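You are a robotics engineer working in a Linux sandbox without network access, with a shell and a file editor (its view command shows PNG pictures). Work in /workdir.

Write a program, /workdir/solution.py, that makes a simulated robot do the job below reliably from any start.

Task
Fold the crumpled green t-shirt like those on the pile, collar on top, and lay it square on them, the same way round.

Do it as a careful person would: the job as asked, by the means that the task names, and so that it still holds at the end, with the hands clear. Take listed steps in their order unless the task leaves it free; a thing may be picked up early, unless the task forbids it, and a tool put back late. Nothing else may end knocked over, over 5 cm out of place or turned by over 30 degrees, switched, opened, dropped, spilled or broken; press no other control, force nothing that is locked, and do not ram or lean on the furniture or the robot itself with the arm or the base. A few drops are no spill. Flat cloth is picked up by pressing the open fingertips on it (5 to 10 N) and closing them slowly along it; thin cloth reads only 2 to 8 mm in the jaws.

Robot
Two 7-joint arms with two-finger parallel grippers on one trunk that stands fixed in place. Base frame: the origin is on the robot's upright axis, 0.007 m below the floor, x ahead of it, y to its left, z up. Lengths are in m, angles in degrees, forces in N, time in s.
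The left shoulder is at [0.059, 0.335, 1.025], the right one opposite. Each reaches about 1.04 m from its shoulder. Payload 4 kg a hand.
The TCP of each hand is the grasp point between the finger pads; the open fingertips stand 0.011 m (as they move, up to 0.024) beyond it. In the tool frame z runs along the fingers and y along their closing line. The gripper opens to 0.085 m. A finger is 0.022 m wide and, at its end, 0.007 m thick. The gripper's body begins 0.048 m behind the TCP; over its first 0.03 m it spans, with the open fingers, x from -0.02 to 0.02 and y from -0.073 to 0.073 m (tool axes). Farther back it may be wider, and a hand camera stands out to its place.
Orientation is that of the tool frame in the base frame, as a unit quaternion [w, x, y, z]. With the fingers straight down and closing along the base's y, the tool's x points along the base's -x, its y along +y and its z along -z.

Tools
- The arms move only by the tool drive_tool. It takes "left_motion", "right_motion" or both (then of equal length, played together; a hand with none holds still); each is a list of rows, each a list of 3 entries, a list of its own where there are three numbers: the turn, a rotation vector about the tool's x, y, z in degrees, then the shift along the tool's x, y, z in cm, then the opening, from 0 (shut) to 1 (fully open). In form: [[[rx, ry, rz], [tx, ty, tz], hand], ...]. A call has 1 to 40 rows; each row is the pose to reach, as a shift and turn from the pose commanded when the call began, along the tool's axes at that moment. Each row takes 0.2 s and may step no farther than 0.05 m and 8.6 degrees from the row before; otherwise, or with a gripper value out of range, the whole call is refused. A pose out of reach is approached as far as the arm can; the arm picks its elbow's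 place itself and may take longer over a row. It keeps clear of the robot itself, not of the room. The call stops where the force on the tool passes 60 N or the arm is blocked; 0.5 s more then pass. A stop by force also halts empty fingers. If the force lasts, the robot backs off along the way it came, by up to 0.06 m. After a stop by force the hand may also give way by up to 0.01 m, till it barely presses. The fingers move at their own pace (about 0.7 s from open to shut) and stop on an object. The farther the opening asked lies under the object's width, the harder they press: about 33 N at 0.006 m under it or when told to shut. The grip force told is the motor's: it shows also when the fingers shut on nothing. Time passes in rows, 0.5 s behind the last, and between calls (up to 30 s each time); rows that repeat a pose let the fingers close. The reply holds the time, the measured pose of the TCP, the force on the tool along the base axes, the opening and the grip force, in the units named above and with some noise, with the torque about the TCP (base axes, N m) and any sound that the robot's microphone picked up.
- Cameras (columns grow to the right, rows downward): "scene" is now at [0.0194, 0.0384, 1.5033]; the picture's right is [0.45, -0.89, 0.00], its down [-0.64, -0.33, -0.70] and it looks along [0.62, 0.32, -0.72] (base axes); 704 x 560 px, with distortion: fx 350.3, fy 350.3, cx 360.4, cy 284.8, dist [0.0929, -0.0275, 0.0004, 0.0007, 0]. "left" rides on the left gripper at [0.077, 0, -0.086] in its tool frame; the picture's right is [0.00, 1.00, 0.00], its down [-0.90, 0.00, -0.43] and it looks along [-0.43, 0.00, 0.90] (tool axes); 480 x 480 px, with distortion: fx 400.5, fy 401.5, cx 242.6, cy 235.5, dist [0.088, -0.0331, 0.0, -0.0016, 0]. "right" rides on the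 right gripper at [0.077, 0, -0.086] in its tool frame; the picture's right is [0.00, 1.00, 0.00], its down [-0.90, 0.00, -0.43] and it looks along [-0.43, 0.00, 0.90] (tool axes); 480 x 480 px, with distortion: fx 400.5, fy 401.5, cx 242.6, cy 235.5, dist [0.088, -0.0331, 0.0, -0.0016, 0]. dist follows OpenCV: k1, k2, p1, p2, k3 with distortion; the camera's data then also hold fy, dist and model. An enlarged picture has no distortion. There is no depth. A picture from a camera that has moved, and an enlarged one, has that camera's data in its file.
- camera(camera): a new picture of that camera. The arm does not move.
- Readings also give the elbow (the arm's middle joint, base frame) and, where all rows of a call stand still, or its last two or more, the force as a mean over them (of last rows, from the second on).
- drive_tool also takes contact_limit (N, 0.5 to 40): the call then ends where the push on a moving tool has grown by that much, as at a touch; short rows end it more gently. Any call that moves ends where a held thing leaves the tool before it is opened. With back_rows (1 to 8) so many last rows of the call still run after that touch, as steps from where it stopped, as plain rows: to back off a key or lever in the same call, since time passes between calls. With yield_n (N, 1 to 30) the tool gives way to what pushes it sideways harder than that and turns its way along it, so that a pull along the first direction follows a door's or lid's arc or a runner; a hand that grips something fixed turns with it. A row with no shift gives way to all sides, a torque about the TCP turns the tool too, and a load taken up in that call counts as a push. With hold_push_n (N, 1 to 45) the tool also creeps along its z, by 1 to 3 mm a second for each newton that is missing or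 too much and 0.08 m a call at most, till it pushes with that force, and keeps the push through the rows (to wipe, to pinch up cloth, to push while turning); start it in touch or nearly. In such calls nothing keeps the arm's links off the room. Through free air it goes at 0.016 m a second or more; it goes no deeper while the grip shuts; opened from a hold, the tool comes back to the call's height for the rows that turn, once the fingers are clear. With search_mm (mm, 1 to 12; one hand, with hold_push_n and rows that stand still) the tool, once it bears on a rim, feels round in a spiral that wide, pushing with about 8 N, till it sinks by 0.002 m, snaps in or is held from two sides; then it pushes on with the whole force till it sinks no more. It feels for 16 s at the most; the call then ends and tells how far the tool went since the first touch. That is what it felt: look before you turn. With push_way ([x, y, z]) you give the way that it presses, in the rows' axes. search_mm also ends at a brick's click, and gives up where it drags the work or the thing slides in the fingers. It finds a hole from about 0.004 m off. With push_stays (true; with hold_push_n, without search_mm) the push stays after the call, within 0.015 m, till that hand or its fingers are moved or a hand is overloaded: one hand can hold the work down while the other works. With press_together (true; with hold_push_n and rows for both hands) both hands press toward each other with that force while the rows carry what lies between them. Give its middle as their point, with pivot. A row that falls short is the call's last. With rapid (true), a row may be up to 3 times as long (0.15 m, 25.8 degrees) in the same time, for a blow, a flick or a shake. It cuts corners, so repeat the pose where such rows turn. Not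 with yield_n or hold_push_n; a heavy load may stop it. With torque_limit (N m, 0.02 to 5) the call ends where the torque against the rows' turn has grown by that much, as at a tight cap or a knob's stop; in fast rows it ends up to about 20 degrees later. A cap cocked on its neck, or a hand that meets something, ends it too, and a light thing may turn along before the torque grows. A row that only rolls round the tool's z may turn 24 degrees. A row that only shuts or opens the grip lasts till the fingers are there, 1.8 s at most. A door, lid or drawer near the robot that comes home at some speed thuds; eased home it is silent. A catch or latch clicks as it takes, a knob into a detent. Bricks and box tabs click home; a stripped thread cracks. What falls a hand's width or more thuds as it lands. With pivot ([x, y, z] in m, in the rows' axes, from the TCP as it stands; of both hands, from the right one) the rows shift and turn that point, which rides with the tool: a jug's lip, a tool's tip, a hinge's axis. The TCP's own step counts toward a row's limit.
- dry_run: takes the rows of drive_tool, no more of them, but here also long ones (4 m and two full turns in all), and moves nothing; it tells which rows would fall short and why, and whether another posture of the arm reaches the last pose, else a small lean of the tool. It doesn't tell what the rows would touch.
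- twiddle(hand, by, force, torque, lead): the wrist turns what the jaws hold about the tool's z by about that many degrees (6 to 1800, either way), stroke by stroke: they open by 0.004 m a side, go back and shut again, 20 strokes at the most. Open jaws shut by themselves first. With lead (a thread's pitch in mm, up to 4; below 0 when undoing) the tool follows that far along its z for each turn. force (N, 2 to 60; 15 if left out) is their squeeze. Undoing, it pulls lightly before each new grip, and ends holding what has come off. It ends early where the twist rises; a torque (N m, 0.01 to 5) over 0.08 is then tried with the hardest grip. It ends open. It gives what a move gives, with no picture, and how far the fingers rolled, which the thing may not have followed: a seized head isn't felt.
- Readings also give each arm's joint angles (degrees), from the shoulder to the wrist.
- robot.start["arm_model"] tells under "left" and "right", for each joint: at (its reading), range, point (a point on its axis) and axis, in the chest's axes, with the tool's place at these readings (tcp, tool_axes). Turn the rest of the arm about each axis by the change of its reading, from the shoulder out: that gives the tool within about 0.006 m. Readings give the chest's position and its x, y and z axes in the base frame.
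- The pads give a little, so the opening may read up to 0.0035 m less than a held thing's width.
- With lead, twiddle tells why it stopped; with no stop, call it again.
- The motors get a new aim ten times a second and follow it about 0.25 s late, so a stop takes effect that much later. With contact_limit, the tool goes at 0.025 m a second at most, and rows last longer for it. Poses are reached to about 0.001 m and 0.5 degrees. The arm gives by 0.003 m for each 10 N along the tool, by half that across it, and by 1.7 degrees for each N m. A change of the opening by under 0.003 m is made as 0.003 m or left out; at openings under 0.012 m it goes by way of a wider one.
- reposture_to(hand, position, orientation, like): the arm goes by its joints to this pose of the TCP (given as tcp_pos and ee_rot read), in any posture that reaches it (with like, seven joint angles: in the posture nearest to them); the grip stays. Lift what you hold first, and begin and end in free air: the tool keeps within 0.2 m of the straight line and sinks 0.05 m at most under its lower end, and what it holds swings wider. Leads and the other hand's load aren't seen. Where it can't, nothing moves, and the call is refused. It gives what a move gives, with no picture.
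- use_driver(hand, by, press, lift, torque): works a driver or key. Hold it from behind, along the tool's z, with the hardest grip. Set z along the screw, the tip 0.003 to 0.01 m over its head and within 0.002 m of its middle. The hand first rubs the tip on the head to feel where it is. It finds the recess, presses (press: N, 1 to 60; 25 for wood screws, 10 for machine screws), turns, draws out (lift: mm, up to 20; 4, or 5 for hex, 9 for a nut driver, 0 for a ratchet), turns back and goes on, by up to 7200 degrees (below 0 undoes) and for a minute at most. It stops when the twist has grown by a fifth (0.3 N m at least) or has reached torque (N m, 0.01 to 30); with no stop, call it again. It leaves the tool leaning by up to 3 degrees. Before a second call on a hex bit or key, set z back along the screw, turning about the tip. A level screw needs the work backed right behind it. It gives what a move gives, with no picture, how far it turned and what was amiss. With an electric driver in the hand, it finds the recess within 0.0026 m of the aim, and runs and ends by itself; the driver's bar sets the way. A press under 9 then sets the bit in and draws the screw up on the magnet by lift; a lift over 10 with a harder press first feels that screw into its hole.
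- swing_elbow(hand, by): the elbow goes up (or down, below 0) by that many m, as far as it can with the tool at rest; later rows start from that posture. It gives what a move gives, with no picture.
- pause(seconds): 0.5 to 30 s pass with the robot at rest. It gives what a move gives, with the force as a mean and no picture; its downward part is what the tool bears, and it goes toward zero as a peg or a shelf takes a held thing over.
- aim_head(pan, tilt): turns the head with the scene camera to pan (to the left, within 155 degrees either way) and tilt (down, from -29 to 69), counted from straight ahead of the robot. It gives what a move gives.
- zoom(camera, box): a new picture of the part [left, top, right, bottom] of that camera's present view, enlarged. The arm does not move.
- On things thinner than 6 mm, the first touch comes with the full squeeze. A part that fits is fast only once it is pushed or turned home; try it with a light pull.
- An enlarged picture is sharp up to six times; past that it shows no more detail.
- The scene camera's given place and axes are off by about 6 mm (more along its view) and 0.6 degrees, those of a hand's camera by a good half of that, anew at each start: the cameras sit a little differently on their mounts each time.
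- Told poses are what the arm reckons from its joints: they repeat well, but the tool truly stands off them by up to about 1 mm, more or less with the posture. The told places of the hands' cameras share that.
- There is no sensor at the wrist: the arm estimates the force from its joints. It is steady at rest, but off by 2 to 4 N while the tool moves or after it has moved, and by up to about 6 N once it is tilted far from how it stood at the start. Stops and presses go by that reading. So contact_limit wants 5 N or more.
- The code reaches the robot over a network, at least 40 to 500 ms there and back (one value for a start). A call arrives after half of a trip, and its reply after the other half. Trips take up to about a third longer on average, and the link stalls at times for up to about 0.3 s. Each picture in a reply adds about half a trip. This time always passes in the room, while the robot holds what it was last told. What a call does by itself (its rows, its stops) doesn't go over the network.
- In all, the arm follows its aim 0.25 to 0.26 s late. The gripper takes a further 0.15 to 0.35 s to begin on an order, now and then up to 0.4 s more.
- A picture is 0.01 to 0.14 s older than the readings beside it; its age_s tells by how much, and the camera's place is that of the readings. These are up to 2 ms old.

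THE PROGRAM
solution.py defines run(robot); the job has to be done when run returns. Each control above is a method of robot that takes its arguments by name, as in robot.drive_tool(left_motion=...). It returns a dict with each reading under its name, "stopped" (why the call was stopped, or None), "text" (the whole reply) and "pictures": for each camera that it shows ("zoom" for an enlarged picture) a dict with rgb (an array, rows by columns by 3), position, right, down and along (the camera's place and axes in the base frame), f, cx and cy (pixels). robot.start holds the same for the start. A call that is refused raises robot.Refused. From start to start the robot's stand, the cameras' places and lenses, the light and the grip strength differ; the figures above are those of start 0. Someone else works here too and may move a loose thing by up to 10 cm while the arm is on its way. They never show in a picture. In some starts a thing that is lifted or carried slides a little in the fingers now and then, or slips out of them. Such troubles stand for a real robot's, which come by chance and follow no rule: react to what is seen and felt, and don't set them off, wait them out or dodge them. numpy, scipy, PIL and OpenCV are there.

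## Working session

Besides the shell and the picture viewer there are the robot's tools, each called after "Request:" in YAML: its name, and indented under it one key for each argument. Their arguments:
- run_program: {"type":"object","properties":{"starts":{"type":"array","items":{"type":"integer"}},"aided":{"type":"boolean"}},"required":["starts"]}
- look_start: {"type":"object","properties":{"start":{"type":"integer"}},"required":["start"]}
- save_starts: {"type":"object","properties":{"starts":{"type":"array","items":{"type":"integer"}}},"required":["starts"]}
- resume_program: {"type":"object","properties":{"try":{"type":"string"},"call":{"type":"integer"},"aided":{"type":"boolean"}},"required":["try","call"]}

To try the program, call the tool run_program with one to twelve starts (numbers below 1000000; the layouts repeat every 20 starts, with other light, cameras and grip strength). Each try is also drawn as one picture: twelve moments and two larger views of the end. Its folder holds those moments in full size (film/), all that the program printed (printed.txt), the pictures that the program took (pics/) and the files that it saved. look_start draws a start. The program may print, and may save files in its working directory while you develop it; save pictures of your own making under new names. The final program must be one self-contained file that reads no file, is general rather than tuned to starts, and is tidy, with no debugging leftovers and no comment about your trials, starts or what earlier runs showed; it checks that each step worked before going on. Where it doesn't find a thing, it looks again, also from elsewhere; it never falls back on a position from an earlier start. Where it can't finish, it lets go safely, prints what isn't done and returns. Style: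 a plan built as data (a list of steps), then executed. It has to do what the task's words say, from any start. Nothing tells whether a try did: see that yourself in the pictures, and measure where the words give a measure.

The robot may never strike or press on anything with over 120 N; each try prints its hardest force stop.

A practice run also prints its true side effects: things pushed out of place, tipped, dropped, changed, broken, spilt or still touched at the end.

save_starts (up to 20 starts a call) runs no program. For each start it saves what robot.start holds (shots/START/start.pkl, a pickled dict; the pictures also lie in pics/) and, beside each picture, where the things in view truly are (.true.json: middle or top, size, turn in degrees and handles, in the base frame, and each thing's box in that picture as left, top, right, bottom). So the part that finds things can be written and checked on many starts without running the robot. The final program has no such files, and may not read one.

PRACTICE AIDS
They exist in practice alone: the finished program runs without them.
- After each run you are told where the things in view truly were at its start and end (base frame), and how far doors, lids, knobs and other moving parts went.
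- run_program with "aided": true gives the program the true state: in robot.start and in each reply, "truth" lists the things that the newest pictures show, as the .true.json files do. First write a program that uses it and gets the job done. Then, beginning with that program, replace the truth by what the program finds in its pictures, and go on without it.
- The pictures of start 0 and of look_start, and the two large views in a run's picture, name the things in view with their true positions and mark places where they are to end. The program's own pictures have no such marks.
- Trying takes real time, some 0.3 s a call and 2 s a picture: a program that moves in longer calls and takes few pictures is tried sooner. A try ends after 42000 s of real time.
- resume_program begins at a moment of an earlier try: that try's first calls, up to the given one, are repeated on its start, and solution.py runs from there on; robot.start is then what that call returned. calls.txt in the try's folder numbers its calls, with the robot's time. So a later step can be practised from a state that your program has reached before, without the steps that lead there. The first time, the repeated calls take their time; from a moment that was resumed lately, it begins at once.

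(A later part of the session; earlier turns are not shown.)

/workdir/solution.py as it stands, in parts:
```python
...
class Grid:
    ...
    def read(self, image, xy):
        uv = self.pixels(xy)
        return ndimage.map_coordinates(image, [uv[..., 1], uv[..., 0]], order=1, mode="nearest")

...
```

```bash
cd /workdir/dev; cat e7.py dbg.py; cat b.sh; cat mont.py
```

```text
VAR = {}
def lane(b):
    mids = Grid(b.table, 0.02).points().reshape(-1, 1, 2)
    d = 0.27 * toward(np.arange(30., 151, 5))
    ends = {h: mids + SIDE[h] * d for h in HANDS}
    cost = 0
    for h in HANDS:
        cost = cost + lean_needed(h, ends[h], b.z) + 0.4 * lean_needed(h, mids - 0.7 * SIDE[h] * d, b.z + 0.54) + 1000 * np.maximum(0.13 - b.room(ends[h]), 0) + 300 * np.maximum(0.45 - norm(ends[h] - ARM_AXIS[h]), 0)
    i = np.unravel_index(np.argmin(cost), cost.shape)
    return {h: ends[h][i] for h in HANDS}

def sharpest(loop, k=8):
    return np.sum((loop - (np.roll(loop, k, 0) + np.roll(loop, -k, 0)) / 2) * normals(loop, k), -1)

def inward(s, p, d):
    pts = s.grid.points()[s.mask]; c = pts[norm(pts - p) < 0.05].mean(0)
    return p + d * unit(c - p)

def SHOW(name, s, frame=None, poly=PATTERN, spots=(), text=""):
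    g = Grid(Rect((s.outline.min(0) + s.outline.max(0)) / 2, s.grid.rect.angle, np.array([.28, .3]) * (0.6 if name.startswith("package") else 1)), 0.001 * (0.6 if name.startswith("package") else 1)); im = s.view.from_above(g, VAR["z"] + 0.004)
    if frame is not None:
        for p in resample(frame.world(poly), 0.012): cv2.circle(im, tuple(int(v) for v in g.pixels(p)), 1, (255, 255, 255), -1)
    for p in spots: cv2.circle(im, tuple(int(v) for v in g.pixels(p)), 4, (255, 0, 0), -1)
    cv2.putText(im, text, (5, im.shape[0] - 10), 0, .8, (255, 255, 0), 2)
    SAVE(name, im)

def drape_way(held, trail, length, drag=0.0, end=0.012):
    """held: two points; trail: unit vector toward where the cloth lies."""
    return np.array([at(held + trail * off, z) for off, z in ((length + drag + 0.01, length + 0.025), (drag + 0.03, end + 0.02), (0.0, end))])

def rounded(s, radius):
    n = normals(s.outline, 4); ray = at(s.outline, VAR["z"]) - s.view.eye
    t = np.sum(ray[:, :2] * n, -1) / -ray[:, 2]
    return s.outline - n * (radius * (t + np.hypot(1, t) - 1) - 0.004 * t)[:, None]

def open_up(b, s):
    arms, ends = b.arms, lane(b)
    facing = np.sum(normals(s.outline, 8) * unit(s.view.eye[:2] - s.outline), -1)
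    q = inward(s, s.outline[np.argmax(sharpest(s.outline) + 0.02 * np.minimum(facing, 0))], 0.015)
    h = min(HANDS, key=lambda h: norm(q - ARM_AXIS[h]))
    SHOW("heap", s, spots=[q])
    for i in range(5):
        b.pinch({h: b.easy_pose(h, q, b.z)}, s.outline.mean(0))
        if i: b.let_go(OTHER[h]); b.park(OTHER[h])
        A = ends[OTHER[h]] + 0.06 * unit(ends[h] - ends[OTHER[h]])
        P = lambda xy, z: Pose(at(xy, b.z + z), float(azimuth(h, xy)), np.zeros(2), 0.)
        shake = [{h: P(A, z), "speed": 0.65} for z in (0.62, 0.49, 0.62, 0.49, 0.62, 0.53)] * VAR["shake"]
        arms.move({h: shifted(arms.pose[h], 0.04 * UP), "speed": GENTLE}, {h: P(A, 0.54), "speed": 0.33}, *shake, {"rows": 2}, {h: P(ends[h], 0.03)})
        s = b.look(np.array(list(ends.values())) + [[.09, .09], [-.09, -.09]])
        loop = rounded(s, 0.005)
        d = norm(loop - arms.pose[h].tip[:2]); LOG("rope length", d.max(), d.min())
        q = inward(s, loop[np.argmax(d + 2 * sharpest(s.outline) - (d < d.max() - 0.04))], 0.015); h = OTHER[h]
        SHOW("rope", s, spots=[q], text="%.3f" % d.max())
        if d.max() > 0.425: break
    held = arms.pose[OTHER[h]]
    grip = Grip(0.0, HANDS, {h: b.easy_pose(h, q, b.z), OTHER[h]: held})
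    half = norm(at(q, b.z) - held.tip) / 2 + 0.004
    pair = np.array([[0, half], [0, -half]])
    lays = [Lay(drape_way(pair, np.array([k, 0]), 0.28, 0.03), np.array([[0, .25], [0, -.25], [k * .29, .12], [k * .29, -.12], [-k * .03, 0]]), [[(np.array([[k * .265, e * .08], [0, e * half]]), ANY_WAY)] for e in (1, -1)]) for k in (1., -1.)]
    return b.carry(s, b.plan_carry([grip], 0.15 * UP, lays))[0]

def shows_print(s, frame):
    chest = s.grid.filled(frame.world(CHEST.corners()))
    inner = morph(ndimage.binary_fill_holes(s.mask), cv2.MORPH_ERODE, 4) & chest
    red = s.image[..., 0].astype(float)
    area = np.sum(inner & ~s.mask & (red > 1.7 * np.median(red[s.mask]))) * s.grid.cell ** 2
    LOG("print area cm2", area * 1e4)
    return area > 2e-4


CREASE = np.array([[-0.047, 0.095], [-0.416, 0.095]])
WAIST = both_sides(np.array([-0.228, 0.14]))
SHORT = np.array([[-0.047, 0.095], [-0.21, 0.095]])
def corner_spot(s, frame, corner):
    local = SHIRT.near(s.outline, frame, corner)
    out = turned(unit(corner - [-0.2, 0.0] if corner[0] > -0.3 else np.sign(corner)), local.angle)
    tip = s.outline[np.argmin(norm(s.outline - local.world(corner) - 0.08 * out))]
    return inward(s, tip, 0.016), norm(tip - frame.world(corner))

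def hull(points):
    return cv2.approxPolyDP(cv2.convexHull(np.float32(points)), 0.008, True)[:, 0]

def spread(b, s, m, up, used):
    choices = []
    for kind, pair, extra in (("side", np.array([SLEEVE, HEM]), 0), ("side", np.array([SLEEVE, HEM]) * MIRROR, 0), ("hem", both_sides(HEM), 0.03 + 0.1 * (not up) - (used[-1:] == ["sleeves"])), ("sleeves", both_sides(SLEEVE), 0.06 - 0.14 * (VAR["plan"] == "F" and not used))):
        spots, misses = zip(*(corner_spot(s, m.frame, c) for c in pair))
        choices.append((sum(misses) + extra + 0.02 * used.count(kind), kind, pair, np.array(spots)))
    LOG("misses", np.array([c[0] for c in choices]))
    for miss, kind, pair, spots in sorted(choices, key=lambda c: c[0]):
        if miss > 0.2: break
        if not up: pair = pair * MIRROR
        along = unit(pair[0] - pair[1]); trail = turned(along, 90.0); trail *= np.sign(trail @ ([-0.25, 0] - pair[0]))
        sep = min(norm(pair[0] - pair[1]) - VAR["slack"] - 0.012 * (kind != "side"), norm(spots[0] - spots[1]) + 0.02 * (kind != "hem"))
        held = pair.mean(0) + 0.015 * trail + np.array([[0.5], [-0.5]]) * along * sep
        length = np.max((PATTERN - held[0]) @ trail)
        nexts = [(both_sides(HEM), ANY_WAY)] if kind == "sleeves" and (up or VAR["plan"] == "V") else [(WAIST, ROUGHLY)] if VAR["plan"] != "V" else [(CREASE, SQUARELY), (CREASE * MIRROR, SQUARELY)]
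        if kind == "side": nexts = [max(nexts, key=lambda p: p[0].mean(0) @ trail)]
        depth = (SHIRT.loop - held[0]) @ trail
        cover = hull(SHIRT.loop[(depth < length - 0.03 * (kind == "side") + 0.001) & (depth > -0.03)])
        lays = [Lay(drape_way(held, trail, length, drag, 0.012 if up else 0.025), cover, [nexts], lambda *_, cost=cost + more: cost, tilt=tilt)
                for drag, cost in ((VAR["drag"], 0), (-0.01, 25)) for tilt, more in (((0, 0),) if up else ((40, 0), (0, 60)))]
        rise = at(0.5 * (s.outline.mean(0) - spots.mean(0)), 0.25)
        try:
            plan = b.plan_carry(b.pair_grips(spots, ANY_WAY, VAR["sgap"]), rise, lays)
        except Setback:
            LOG("no plan for", kind); continue
        used.append(kind); LOG("hold", kind, "sep", sep, norm(spots[0] - spots[1]))
        SHOW("open", s, m.frame, spots=spots, text="%.2f up %d" % (m.score, up))
        return b.carry(s, plan)
    raise Setback("cannot spread")

def clipped(x=-1, y=1):
    grid = Grid(Rect(np.array([-0.2, 0]), 0.0, np.array([.3, .3])), 0.001); p = grid.points()
    loop = grid.outline(grid.filled(PATTERN) & (p[..., 0] > x) & (p[..., 1] * np.sign(y) < abs(y)))
    return cv2.approxPolyDP(np.float32(loop), 0.002, True)[:, 0].astype(float)

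def edge(frame, loop, start, way):
    own = frame.local(loop) - start
    near = own[np.abs(own @ turned(way, 90.0)) < 0.012] @ way
    return start + np.median(near[near > near.max() - 0.03]) * np.asarray(way)

def half_fold(b, s, m):
    spots = []
    for k in (1, -1):
        f = SHIRT.near(s.outline, m.frame, np.array([-0.22, 0.15 * k]), 0.16)
        e = edge(f, s.outline, np.array([-0.238, 0]), [0, k]); LOG("waist edge", e)
        spots.append(f.world([-0.228, e[1] - 0.014 * k]))
    spots = np.array(spots); gap = VAR["hgap"]
    SHOW("flat", s, m.frame, spots=spots, text="%.2f" % m.score)
    half = min(norm(spots[0] - spots[1]) / 2 + 0.004, 0.143)
    held = both_sides(np.array([-0.223 + gap / 2, half])); shape = clipped(x=-0.223)
    lay = Lay(drape_way(held, np.array([1.0, 0]), 0.228 - gap / 2, VAR["hdrag"]), shape, [[(SHORT * f, SQUARELY)] for f in (1, MIRROR)], speed=0.12, tilt=VAR["tilt"])
    s, frame = b.carry(s, b.plan_carry(b.pair_grips(spots, ROUGHLY, gap), at(np.zeros(2), 0.23), [lay, lay._replace(tilt=0, wish=lambda *_: 30)]), 0.004)
    m = Pattern(shape, both_sides(NECK, np.array([-0.223, 0.153]))).find(s.outline)
    LOG("half", m.score, frame.local(m.frame.centre), wrap(m.frame.angle - frame.angle))
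    f = SHIRT.near(s.outline, m.frame if norm(m.frame.centre - frame.centre) < 0.06 else frame, np.array([-0.03, 0]), 0.07)
    loop = rounded(s, 0.008); choices = []
    for flip in (np.ones(2), MIRROR):
        e = edge(f, loop, np.array([-0.1, 0.095]) * flip, [-1, 0])
        spots = f.world(np.array([SHORT[0] * flip, e + [0.013, 0]]))
        err = np.mean(cKDTree(s.outline).query(f.world(SHIRT.loop[(SHIRT.loop[:, 0] > -0.21) & (SHIRT.loop[:, 1] * flip[1] > 0.06)]))[0])
        grips = b.pair_grips(spots, SQUARELY, VAR["cgap"]); LOG("short", e, err, [g.cost for g in grips])
        if grips: choices.append((err, flip, spots, grips))
    _, flip, spots, grips = min(choices, key=lambda c: c[0])
    SHOW("half", s, f, shape, spots)
    return zigzag(b, s, grips, spots, flip, VAR["cgap"] / 2)

def zigzag(b, s, grips, spots, flip, p, name="package"):
    w = 0.091; H = 0.19 - p; c = VAR["comp"]
    sep = norm(spots[0] - spots[1]) + 0.003
    xs = np.array([SHORT[0, 0], SHORT[0, 0] - sep])
    stages = [(-w + 0.165 - c, H + 0.17), (-w - c + 0.155, H + 0.155), (-w - 0.02 - c, H - 0.02), (-w - 0.02 - c + 0.01, H - 0.025), (w - p - 0.02, 0.028), (w - p, 0.014)]
    way = np.array([[[x, y * flip[1], z] for x in xs] for y, z in stages])
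    box = Rect(np.array([-0.112, 0]), 0.0, np.array([0.113, 0.095]))
    lay = Lay(way, box.corners(), [[(way[-1, :, :2], SQUARELY)]], speed=0.07, tilt=VAR["tilt"])
    s, frame = b.carry(s, b.plan_carry(grips, at(0.1 * unit(s.outline.mean(0) - spots.mean(0)), 0.25), [lay, lay._replace(tilt=0, wish=lambda *_: 30)]), 0.006)
    loop = frame.local(rounded(s, 0.012)) * flip
    LOG(name, "x", loop[:, 0].min(), loop[:, 0].max(), "y", [(round(loop[np.abs(loop[:, 0] - x) < .01, 1].min(), 3), round(loop[np.abs(loop[:, 0] - x) < .01, 1].max(), 3)) for x in (-.05, -.1, -.15, -.19)])
    if TRUTH: LOG("   own", frame.local(np.array(TRUTH["shirt"]["own_corners"] + [TRUTH["shirt"]["neck"]])).T * flip[:, None], "top", TRUTH["shirt"]["top_z"] - b.z)
    SHOW(name, s, frame, box.corners(), frame.world(way[-1, :, :2]), text="%.3f x %.3f h %.3f" % (*np.ptp(loop, axis=0), TRUTH["shirt"]["top_z"] - b.z if TRUTH else 0))
    return s, frame, flip

def edge_zigzag(b, s, f, flip, turn_over, name):
    loop = rounded(s, 0.01)
    fold = edge(f, loop, np.array([-0.1, 0.06]) * flip, [-1, 0])[0]
    spots = f.world(np.array([edge(f, loop, np.array([x, 0]), [0, flip[1]]) + [dx, -VAR["einset"] * flip[1]] for x, dx in ((-0.055, 0.008), (fold + 0.028, -0.013))]))
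    SHOW("half", s, f, spots=spots)
    return zigzag(b, s, b.pair_grips(spots, SQUARELY, 0.04), spots, flip * (MIRROR if turn_over else 1), 0.02, name)

def plan_v(b, s, m):
    choices = []
    for flip in (np.ones(2), MIRROR):
        pair = CREASE * flip
        frames = [SHIRT.near(s.outline, m.frame, p) for p in pair]
        spots = np.array([f.world(p) for f, p in zip(frames, pair)])
        errs = [np.mean(cKDTree(s.outline).query(f.world(SHIRT.loop[norm(SHIRT.loop - p) < 0.09]))[0]) for f, p in zip(frames, pair)]
        grips = b.pair_grips(spots, SQUARELY, VAR["cgap"])
        LOG("crease errs", errs, [g.cost for g in grips], norm(spots[0] - spots[1]))
        if grips: choices.append((sum(errs), flip, spots, grips))
    _, flip, spots, grips = min(choices, key=lambda c: c[0])
    SHOW("flat", s, m.frame, spots=spots, text="%.2f" % m.score)
    p = VAR["cgap"] / 2; flip = flip * MIRROR
    sep = min(norm(spots[0] - spots[1]) + 0.02, 0.377)
    held = np.array([[CREASE[0, 0], 0.093 - p], [CREASE[0, 0] - sep, 0.093 - p]]) * flip
    shape = clipped(y=0.093 * flip[1]); hem = np.array([[-0.414, 0.077], [-0.414, -0.143]]) * flip
    lay = Lay(drape_way(held, np.array([0, -flip[1]]), 0.343 - p, 0.02), shape, [[(hem, ROUGHLY)], [(hem + [0.36, 0], ANY_WAY)], [(SHORT * flip, SQUARELY)]], speed=0.14, tilt=30)
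    s, frame = b.carry(s, b.plan_carry(grips, at(0.1 * unit(s.outline.mean(0) - spots.mean(0)), 0.25), [lay, lay._replace(tilt=0, wish=lambda *_: 30)]))
    P = Pattern(shape, both_sides(NECK)); m = P.find(s.outline)
    LOG("side", m.score, frame.local(m.frame.centre), wrap(m.frame.angle - frame.angle))
    frame = m.frame if norm(m.frame.centre - frame.centre) < 0.06 else frame
    spots = np.array([P.near(s.outline, frame, q, 0.05).world(q) for q in hem])
    top = P.near(s.outline, frame, np.array([-0.05, 0]), 0.12)
    SHOW("side", s, top, shape, spots)
    half = norm(spots[0] - spots[1]) + 0.003
    pair = lambda x, z: at(top.world(np.array([[x, 0.077], [x, 0.077 - half]]) * flip), b.z + z)
    way = np.array([at(spots, b.z + 0.015), pair(-0.38, 0.04), pair(-0.225, 0.14), pair(-0.08, 0.04), pair(-0.05, 0.018)])
    grip = b.pair_grips(spots, ROUGHLY, 0.03)[0]
    legs = b.lay_legs(grip, way, Lay(None, None, speed=0.13, tilt=30))
    if not b.can_run(legs): legs = b.lay_legs(grip, way, Lay(None, None, speed=0.13))
    b.pinch(grip.poses, s.outline.mean(0), 0.004)
    b.put_down(legs[1:])
    shape = clipped(-0.223, 0.093 * flip[1])
    if hasattr(b.arms.robot, "painter"): b.arms.robot.painter(top.world(shape))
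    s = b.look(top.world(shape))
    return edge_zigzag(b, s, SHIRT.near(s.outline, top, np.array([-0.1, -0.15]) * flip, 0.1), flip, True, "package")

def ready(s, m):
    tree = cKDTree(s.outline)
    err = lambda p, r: np.mean(tree.query(SHIRT.near(s.outline, m.frame, p, 0.1).world(SHIRT.loop[norm(SHIRT.loop - p) < r]))[0])
    neck = err(np.array([-0.02, 0]), 0.11); waist = [err(np.array([-0.25, y]), 0.04) for y in (.15, -.15)]
    hem = [np.mean(tree.query(m.frame.world(np.array([[-0.43, y * k] for y in (0.03, 0.07, 0.11)])))[0]) for k in (1, -1)]
    corner = [err(HEM * f, 0.08) for f in (1, MIRROR)]
    LOG("ready", np.array([neck]), np.array(waist), np.array(hem), np.array(corner))
    return neck < 0.007 and min(hem) < 0.02 and max(hem) < 0.04 and min(corner) < 0.012 and (max(waist) < 0.018 or VAR["plan"] == "V")

def rest(b):
    arms = b.arms
    for h in HANDS: arms.pose[h] = arms.measured(h, 0.0 if arms.width(h) < 0.015 else 0.04)
    holding = [h for h in HANDS if 0.0008 < arms.width(h) < 0.015]
    if len(holding) == 1: b.park(OTHER[holding[0]])
    if holding:
        high = min(arms.pose[h].tip[2] for h in holding) - b.z - 0.02
        mid = np.mean([arms.pose[h].tip[:2] for h in holding], 0); ends = lane(b)
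        goal = np.mean([ends[h] for h in holding], 0)
        if high > 0: arms.move({h: shifted(arms.pose[h], at(goal - mid, -high), lean=np.zeros(2)) for h in holding})
        b.let_go(*holding)
    b.park()

STARTS = [1, 2, 5, 10, 13, 14, 19, 15, 0, 3, 12, 7]
def job(robot):
    k = STARTS.index(START)
    VAR.update(plan="SVFSVFVFSFFV"[k], shake=k % 2, cgap=[0.04, 0.03][k // 2 % 2], hgap=[0.03, 0.04][k // 3 % 2], sgap=[0.04, 0.03][k // 2 % 2], slack=[0.03, 0.018][k % 2], drag=0.05,
               hdrag=[0.0, 0.04][k // 2 % 2], tilt=[25, 0][k // 3 % 2], comp=0.02, einset=[0.008, 0.018][k % 2]); LOG(VAR)
    b = Bench(robot); b.survey(); VAR["z"] = b.z
    LOG("survey", b.z, b.pile_top, b.pile, b.table, len(b.sightings))
    DUMP("bench", dict(z=b.z, pile_top=b.pile_top, pile=tuple(b.pile), table=tuple(b.table), fix=b.fix))
    s, used = b.look(), []
    while b.arms.state["clock"] < 260:
        m = SHIRT.find(s.outline); up = shows_print(s, m.frame); cover = signed_area(s.outline) / signed_area(PATTERN)
        LOG("match", m.score, "up", up, "cover", cover)
        try:
            if m.score < 0.45 or cover < 0.4:
                s = open_up(b, s)
            elif up and m.score > 0.9 and cover > 0.8 and ready(s, m):
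                break
            else:
                s, frame = spread(b, s, m, up, used)
                if used[-1] == "sleeves":
                    P = Pattern(np.vstack([HALF_PATTERN[-4:], HALF_PATTERN[:-5:-1] * MIRROR]), both_sides(HEM, ARMPIT)); m = P.find(s.outline)
                    LOG("flopped", m.score, frame.local(m.frame.centre), wrap(m.frame.angle - frame.angle))
                    if norm(m.frame.centre - frame.centre) > 0.1: m = Match(frame, 0)
                    if not up and VAR["plan"] != "V" and m.score > 0.6: break
                    s, frame = spread(b, s, m, True, used)
        except Setback as e:
            LOG("SETBACK", e); rest(b); s = b.look()
            if "cannot" in str(e): s = open_up(b, s)
    else:
        SHOW("last", s, m.frame); return
    s, frame, flip = (half_fold if VAR["plan"] != "V" else plan_v)(b, s, m)
    if b.arms.state["clock"] < 270: edge_zigzag(b, s, frame, flip, False, "package2")

def run(robot):
    try:
        job(robot)
    except Exception as e:
        LOG(_tb.format_exc()); print(repr(e)[:100])

# ---- development logging
import time as _time, json as _json, pickle as _pickle, traceback as _tb
np.set_printoptions(precision=3, suppress=True, linewidth=220, **({'legacy': '1.25'} if np.__version__ >= '2' else {}))
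_logf = open("log.txt", "w")
def LOG(*a):
    print(*a, file=_logf, flush=True)
_call = Arms.call
_N = [0]; TRUTH = {}
def _logged(self, control, **k):
    t = _time.time(); c = self.state["clock"]
    r = _call(self, control, **k); _N[0] += 1
    hs = [h for h in HANDS if h + "_motion" in k or k.get("hand") == h]
    n = len(k[hs[0] + "_motion"]) if control == "drive_tool" else 0
    opt = {a: b for a, b in k.items() if not a.endswith("_motion")} if control == "drive_tool" else ""
    LOG("#%d t=%.0f %s rows %d real %.0f sim %.1f %s %s" % (_N[0], self.state["clock"], control, n, _time.time() - t, self.state["clock"] - c, opt or "", (r.get("stopped") or "")[:70]))
    for h in hs:
        m = self.measured(h, 0)
        LOG("     ", h[0], m.tip, "hd %.0f ln %.0f" % (m.heading, norm(m.lean)), "w %.4f" % r[h + "_width"], "F", r[h + "_wrist_force"], "g", r[h + "_gripper_force"], "j", [round(j) for j in r[h + "_joint angles"]])
    for line in r.get("text", "").split("\n"):
        if line and not line.startswith(("clock", "left", "right", "chest", "head", "stopped", "pictures", "taken")) and "of its own" not in line: LOG("      >", line[:200])
    for x in r.get("truth") or []:
        if x["name"] == "green t-shirt" and control in ("zoom", "camera"):
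            TRUTH["shirt"] = x; LOG("      truth", x["own_corners"], x["neck"], x["lies_open"], x["top_z"], {a: b for a, b in x.items() if a not in ("own_corners", "neck", "lies_open", "top_z", "name", "box", "centre", "corners")} or "")
    return r
Arms.call = _logged
def SAVE(name, im):
    cv2.imwrite("d%03d_%s.jpg" % (_N[0], name), np.ascontiguousarray(im[..., ::-1]), [cv2.IMWRITE_JPEG_QUALITY, 92])
def DUMP(name, obj):
    _pickle.dump(obj, open("k%03d_%s.pkl" % (_N[0], name), "wb"))

_move = Arms.move
def _moved(self, *legs, **k):
    r = _move(self, *legs, **k)
    e = {h[0]: np.round(1000 * (self.measured(h, 0).tip - self.pose[h].tip)) for h in HANDS}
    if max(norm(v) for v in e.values()) > 3: LOG("      err mm", e)
    return r
Arms.move = _moved
import os as _os, re as _re
START = int((_re.findall(r"start(\d+)", _os.getcwd()) or [0])[-1])
cd /workdir/dev; cat p[0-9]*.py dbg.py "$@" > ../solution.py
import sys,re
from PIL import Image, ImageDraw
out,cols,h=sys.argv[1],int(sys.argv[2]),int(sys.argv[3])
ims=[]
for f in sys.argv[4:]:
    i=Image.open(f).convert('RGB'); i=i.resize((int(i.width*h/i.height),h),Image.LANCZOS)
    s=re.findall(r'start(\d+)',f)
    ImageDraw.Draw(i).text((3,3),(s[-1]+' ' if s else '')+f.split('/')[-1][:-4],fill=(255,255,0)); ims.append(i)
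if cols>100:
    rows=[[]]
    for i in ims:
        if rows[-1] and sum(j.width for j in rows[-1])+i.width>cols: rows.append([])
        rows[-1].append(i)
else: rows=[ims[i:i+cols] for i in range(0,len(ims),cols)]
W=max(sum(i.width for i in r) for r in rows)
o=Image.new('RGB',(W,h*len(rows)))
for k,r in enumerate(rows):
    x=0
    for i in r: o.paste(i,(x,k*h)); x+=i.width
o.save(out); print(o.size)
```

```bash
cd /workdir/dev; sh b.sh e7.py; python3 -c "import ast;ast.parse(open('/workdir/solution.py').read())"
```

```text
(no output)
```

Request:
run_program:
  starts: [1,2,5,10,13,14,19,15,0,3,12,7]
  aided: true

```text
start 1: the program ran to its end; ended at 257 s after 84 calls; force stops 0; side effects: none; picture: runs/012_start1/film.png
truly, at the start (base frame, m): green t-shirt middle [0.694, -0.329, 0.768], its own corners (two of the hem, then the upper outer ends) [[0.66, -0.316, 0.74], [0.672, -0.258, 0.74], [0.651, -0.295, 0.762], [0.729, -0.33, 0.74]], the middle of its top edge [0.73, -0.267, 0.741], 21% lying open
truly, at the end (base frame, m): green t-shirt middle [0.658, -0.048, 0.757], its own corners (two of the hem, then the upper outer ends) [[0.696, -0.047, 0.744], [0.594, -0.065, 0.74], [0.641, -0.023, 0.74], [0.702, 0.0, 0.752]], the middle of its top edge [0.649, 0.086, 0.74], 29% lying open

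start 2: the program ran to its end; ended at 287 s after 91 calls; force stops 0; side effects: none; picture: runs/012_start2/film.png
truly, at the start (base frame, m): green t-shirt middle [0.687, -0.322, 0.76], its own corners (two of the hem, then the upper outer ends) [[0.652, -0.309, 0.732], [0.664, -0.251, 0.732], [0.644, -0.288, 0.753], [0.721, -0.322, 0.732]], the middle of its top edge [0.723, -0.259, 0.733], 21% lying open
truly, at the end (base frame, m): green t-shirt middle [0.627, -0.232, 0.739], its own corners (two of the hem, then the upper outer ends) [[0.521, -0.173, 0.779], [0.583, -0.312, 0.752], [0.656, -0.437, 0.74], [0.628, -0.269, 0.741]], the middle of its top edge [0.516, -0.222, 0.732], 39% lying open
TypeError('Robot.__getattr__.<locals>.call() takes 0 positional arguments but 1 was given')

start 5: the program ran to its end; ended at 276 s after 90 calls; force stops 0; side effects: none; picture: runs/012_start5/film.png
truly, at the start (base frame, m): green t-shirt middle [0.711, -0.272, 0.763], its own corners (two of the hem, then the upper outer ends) [[0.676, -0.261, 0.734], [0.685, -0.203, 0.735], [0.667, -0.24, 0.756], [0.746, -0.272, 0.735]], the middle of its top edge [0.744, -0.208, 0.736], 21% lying open
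truly, at the end (base frame, m): green t-shirt middle [0.636, 0.0, 0.751], its own corners (two of the hem, then the upper outer ends) [[0.626, 0.139, 0.735], [0.685, 0.115, 0.735], [0.613, -0.003, 0.76], [0.686, -0.022, 0.734]], the middle of its top edge [0.627, 0.056, 0.758], 27% lying open

start 10: the program ran to its end; ended at 274 s after 86 calls; force stops 0; side effects: none; picture: runs/012_start10/film.png
truly, at the start (base frame, m): green t-shirt middle [0.69, -0.316, 0.777], its own corners (two of the hem, then the upper outer ends) [[0.656, -0.303, 0.749], [0.668, -0.246, 0.749], [0.647, -0.282, 0.77], [0.724, -0.318, 0.749]], the middle of its top edge [0.726, -0.254, 0.75], 21% lying open; folded green t-shirt middle [0.655, -0.688, 0.779], turned -91.0 degrees; folded green t-shirt middle [0.665, -0.697, 0.757], turned -94.0 degrees
truly, at the end (base frame, m): green t-shirt middle [0.639, -0.041, 0.763], its own corners (two of the hem, then the upper outer ends) [[0.658, -0.109, 0.749], [0.596, -0.124, 0.749], [0.632, -0.02, 0.749], [0.684, 0.069, 0.754]], the middle of its top edge [0.63, 0.124, 0.749], 35% lying open

start 13: the program ran to its end; ended at 168 s after 54 calls; force stops 0; side effects: ts shirt is still touched; picture: runs/012_start13/film.png
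truly, at the start (base frame, m): green t-shirt middle [0.707, -0.26, 0.773], its own corners (two of the hem, then the upper outer ends) [[0.671, -0.251, 0.744], [0.678, -0.192, 0.744], [0.661, -0.23, 0.766], [0.741, -0.259, 0.744]], the middle of its top edge [0.737, -0.195, 0.745], 21% lying open; folded green t-shirt middle [0.707, -0.634, 0.774], turned -86.0 degrees; folded green t-shirt middle [0.718, -0.641, 0.753], turned -89.0 degrees
truly, at the end (base frame, m): green t-shirt middle [0.976, -0.299, 0.938], its own corners (two of the hem, then the upper outer ends) [[1.025, -0.306, 0.746], [0.899, -0.322, 0.804], [0.994, -0.314, 0.97], [1.023, -0.288, 0.81]], the middle of its top edge [1.005, -0.317, 1.001], 12% lying open
Setback('a move was stopped: stopped in row 37 (left hand): the held thing left the tool; the comman

start 14: the program ran to its end; ended at 227 s after 75 calls; force stops 0; side effects: none; picture: runs/012_start14/film.png
truly, at the start (base frame, m): green t-shirt middle [0.707, -0.069, 0.779], its own corners (two of the hem, then the upper outer ends) [[0.672, -0.058, 0.751], [0.681, 0.001, 0.751], [0.663, -0.037, 0.772], [0.742, -0.068, 0.751]], the middle of its top edge [0.74, -0.005, 0.752], 21% lying open; folded green t-shirt middle [0.692, -0.442, 0.781], turned -88.0 degrees; folded green t-shirt middle [0.702, -0.45, 0.759], turned -91.0 degrees
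truly, at the end (base frame, m): green t-shirt middle [0.601, 0.009, 0.763], its own corners (two of the hem, then the upper outer ends) [[0.621, -0.074, 0.751], [0.577, -0.05, 0.752], [0.609, -0.011, 0.752], [0.565, -0.043, 0.763]], the middle of its top edge [0.62, -0.119, 0.751], 30% lying open; pepper packet middle [0.085, -0.809, 0.805], turned -1.0 degrees; salt packet middle [0.08, -0.806, 0.801], turned 3.0 degrees; salt packet middle [0.086, -0.813, 0.793], turned 2.0 degrees; packet caddy middle [0.081, -0.81, 0.799], turned 0.0 degrees

start 19: the program ran to its end; ended at 316 s after 121 calls; force stops 0; side effects: none; picture: runs/012_start19/film.png
truly, at the start (base frame, m): green t-shirt middle [0.759, 0.028, 0.778], its own corners (two of the hem, then the upper outer ends) [[0.723, 0.036, 0.75], [0.728, 0.095, 0.75], [0.712, 0.056, 0.771], [0.793, 0.03, 0.75]], the middle of its top edge [0.787, 0.094, 0.751], 21% lying open
truly, at the end (base frame, m): green t-shirt middle [0.643, -0.023, 0.762], its own corners (two of the hem, then the upper outer ends) [[0.597, 0.211, 0.75], [0.693, 0.033, 0.773], [0.758, -0.099, 0.751], [0.76, -0.024, 0.756]], the middle of its top edge [0.6, -0.159, 0.795], 37% lying open; pepper packet middle [0.19, -0.754, 0.804], turned 3.0 degrees; salt packet middle [0.184, -0.751, 0.8], turned 7.0 degrees; pepper packet middle [0.184, -0.759, 0.796], turned 7.0 degrees; packet caddy middle [0.185, -0.755, 0.798], turned 4.0 degrees; salt packet middle [0.19, -0.758, 0.792], turned 6.0 degrees; croissant middle [0.336, -0.929, 0.802]

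start 15: the program ran to its end; ended at 274 s after 90 calls; force stops 0; side effects: none; picture: runs/012_start15/film.png
truly, at the start (base frame, m): green t-shirt middle [0.844, -0.001, 0.765], its own corners (two of the hem, then the upper outer ends) [[0.809, 0.008, 0.737], [0.814, 0.067, 0.737], [0.798, 0.028, 0.759], [0.879, 0.002, 0.737]], the middle of its top edge [0.873, 0.065, 0.738], 21% lying open
truly, at the end (base frame, m): green t-shirt middle [0.874, 0.09, 0.745], its own corners (two of the hem, then the upper outer ends) [[0.838, 0.029, 0.737], [0.959, -0.145, 0.737], [0.669, -0.016, 0.737], [0.968, 0.291, 0.757]], the middle of its top edge [0.774, 0.226, 0.737], 61% lying open; pepper packet middle [0.271, -0.779, 0.791], turned 2.0 degrees; salt packet middle [0.265, -0.776, 0.787], turned 7.0 degrees; pepper packet middle [0.265, -0.784, 0.783], turned 7.0 degrees; packet caddy middle [0.267, -0.78, 0.786], turned 4.0 degrees

start 0: the program ran to its end; ended at 256 s after 86 calls; force stops 0; side effects: none; picture: runs/012_start0/film.png
truly, at the start (base frame, m): green t-shirt middle [0.694, 0.309, 0.777], its own corners (two of the hem, then the upper outer ends) [[0.662, 0.291, 0.749], [0.626, 0.337, 0.749], [0.641, 0.298, 0.77], [0.717, 0.335, 0.749]], the middle of its top edge [0.67, 0.377, 0.75], 21% lying open
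truly, at the end (base frame, m): green t-shirt middle [0.586, 0.404, 0.763], its own corners (two of the hem, then the upper outer ends) [[0.521, 0.436, 0.749], [0.562, 0.482, 0.757], [0.656, 0.364, 0.755], [0.57, 0.328, 0.748]], the middle of its top edge [0.606, 0.246, 0.749], 32% lying open

start 3: the program ran to its end; ended at 281 s after 90 calls; force stops 0; side effects: none; picture: runs/012_start3/film.png
truly, at the start (base frame, m): green t-shirt middle [0.668, 0.363, 0.776], its own corners (two of the hem, then the upper outer ends) [[0.637, 0.343, 0.747], [0.598, 0.387, 0.748], [0.615, 0.349, 0.769], [0.689, 0.39, 0.747]], the middle of its top edge [0.64, 0.429, 0.748], 21% lying open
truly, at the end (base frame, m): green t-shirt middle [0.639, 0.396, 0.756], its own corners (two of the hem, then the upper outer ends) [[0.462, 0.543, 0.748], [0.455, 0.392, 0.753], [0.765, 0.338, 0.778], [0.714, 0.478, 0.747]], the middle of its top edge [0.754, 0.292, 0.757], 68% lying open; juice bottle middle [-0.023, 0.851, 0.794], turned -39.0 degrees

start 12: the program ran to its end; ended at 282 s after 90 calls; force stops 0; side effects: none; picture: runs/012_start12/film.png
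truly, at the start (base frame, m): green t-shirt middle [0.673, 0.373, 0.774], its own corners (two of the hem, then the upper outer ends) [[0.642, 0.354, 0.746], [0.603, 0.398, 0.746], [0.62, 0.36, 0.767], [0.695, 0.4, 0.746]], the middle of its top edge [0.645, 0.44, 0.747], 21% lying open
truly, at the end (base frame, m): green t-shirt middle [0.621, 0.371, 0.764], its own corners (two of the hem, then the upper outer ends) [[0.754, 0.443, 0.746], [0.57, 0.497, 0.757], [0.574, 0.386, 0.752], [0.659, 0.278, 0.745]], the middle of its top edge [0.611, 0.27, 0.766], 26% lying open; juice bottle middle [-0.019, 0.859, 0.792], turned -39.0 degrees

start 7: the program ran to its end; ended at 208 s after 64 calls; force stops 0; side effects: none; picture: runs/012_start7/film.png
truly, at the start (base frame, m): green t-shirt middle [0.804, 0.162, 0.762], its own corners (two of the hem, then the upper outer ends) [[0.77, 0.148, 0.734], [0.74, 0.199, 0.734], [0.75, 0.158, 0.755], [0.831, 0.184, 0.734]], the middle of its top edge [0.789, 0.232, 0.735], 21% lying open
truly, at the end (base frame, m): green t-shirt middle [0.595, 0.437, 0.74], its own corners (two of the hem, then the upper outer ends) [[0.741, 0.587, 0.734], [0.587, 0.633, 0.734], [0.35, 0.4, 0.751], [0.811, 0.316, 0.739]], the middle of its top edge [0.552, 0.281, 0.735], 79% lying open; juice bottle middle [0.214, 0.767, 0.78], turned -50.0 degrees; egg rest middle [0.112, 0.772, 0.737], turned -50.0 degrees
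Setback('the hands cannot do that where the shirt lies')
```

```bash
cd /workdir/runs; for s in 1 2 5 10 13 14 19 15 0 3 12 7; do echo "== $s: $(ls 012_start$s | grep '^d' | tr '\n' ' ' | sed 's/.jpg//g')"; done; python3 ../dev/mont.py /tmp/m.jpg 6 320 012_start*/d*package*.jpg
```

```text
== 1: d018_heap d023_rope d030_rope d035_air d039_open d044_air d048_open d053_air d057_flat d062_air d066_half d071_air d075_half d075_package d080_air d084_package2 
== 2: d018_heap d023_rope d030_rope d035_air d039_open d044_air d048_open d053_air d057_open d062_air d067_open d072_air d076_flat d081_air d085_side 
== 5: d018_heap d023_rope d030_rope d037_rope d044_rope d049_air d053_open d058_air d062_flat d067_air d072_half d077_air d081_half d081_package d086_air d090_package2 
== 10: d018_heap d023_rope d030_rope d035_air d039_open d044_air d048_open d053_air d057_flat d062_air d066_half d071_air d076_half d076_package d081_air d086_package2 
== 13: d018_heap d024_rope d031_rope d036_air d040_open d045_air d049_flat 
== 14: d018_heap d023_rope d030_rope d035_air d039_open d044_air d048_flat d053_air d057_half d062_air d066_half d066_package d071_air d075_package2 
== 19: d018_heap d023_rope d030_rope d037_rope d042_air d047_heap d052_rope d057_air d061_open d066_air d070_open d075_air d079_heap d084_rope d091_rope d098_rope d105_rope d112_rope d117_air d121_last 
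== 15: d018_heap d023_rope d030_rope d035_air d039_open d044_air d048_open d053_air d057_open d062_air d066_open d071_air d076_heap d081_rope d086_air d090_last 
== 0: d018_heap d023_rope d030_rope d035_air d039_open d050_air d054_flat d062_air d066_half d071_air d076_half d076_package d081_air d086_package2 
== 3: d018_heap d023_rope d031_rope d039_rope d050_rope d058_rope d063_air d067_heap d072_rope d077_air d081_open d086_air d090_last 
== 12: d018_heap d023_rope d030_rope d037_rope d044_rope d051_rope d056_air d060_open d065_air d069_flat d074_air d078_half d086_air d090_package 
== 7: d018_heap d023_rope d030_rope d037_rope d042_air d046_open d051_air d055_open d060_air d064_flat 
(2052, 640)
```

View /tmp/m.jpg

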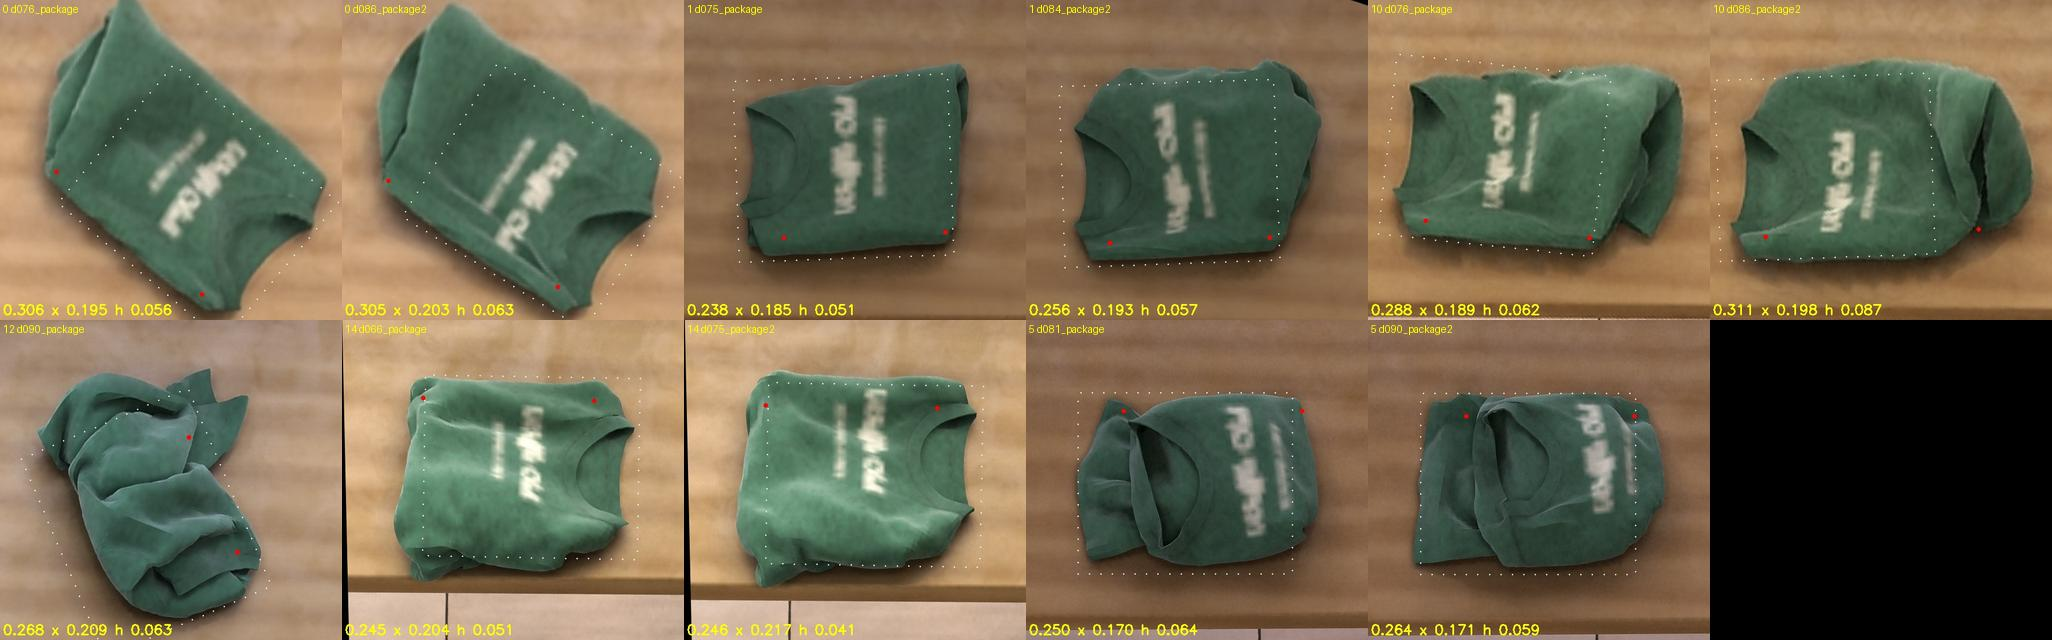

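```bash
cd /workdir/runs; python3 ../dev/mont.py /tmp/m.jpg 2000 300 $(for s in 1 10 0 14; do ls 012_start$s/d*.jpg | grep -v -e rope -e heap -e package2 | tail -n +2 | head -n -1; done)
```

```text
(1713, 2400)
```

View /tmp/m.jpg

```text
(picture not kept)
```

```bash
cd /workdir/runs; python3 ../dev/mont.py /tmp/m.jpg 2000 250 $(for s in 5 12 2 13; do ls 012_start$s/d*.jpg | grep -v -e heap -e package2; done); python3 ../dev/mont.py /tmp/m2.jpg 2000 230 $(for s in 19 15 3 7; do ls 012_start$s/d*.jpg | tail -n +2; done)
```

```text
(1959, 2000)
(1886, 1840)
```

View /tmp/m.jpg

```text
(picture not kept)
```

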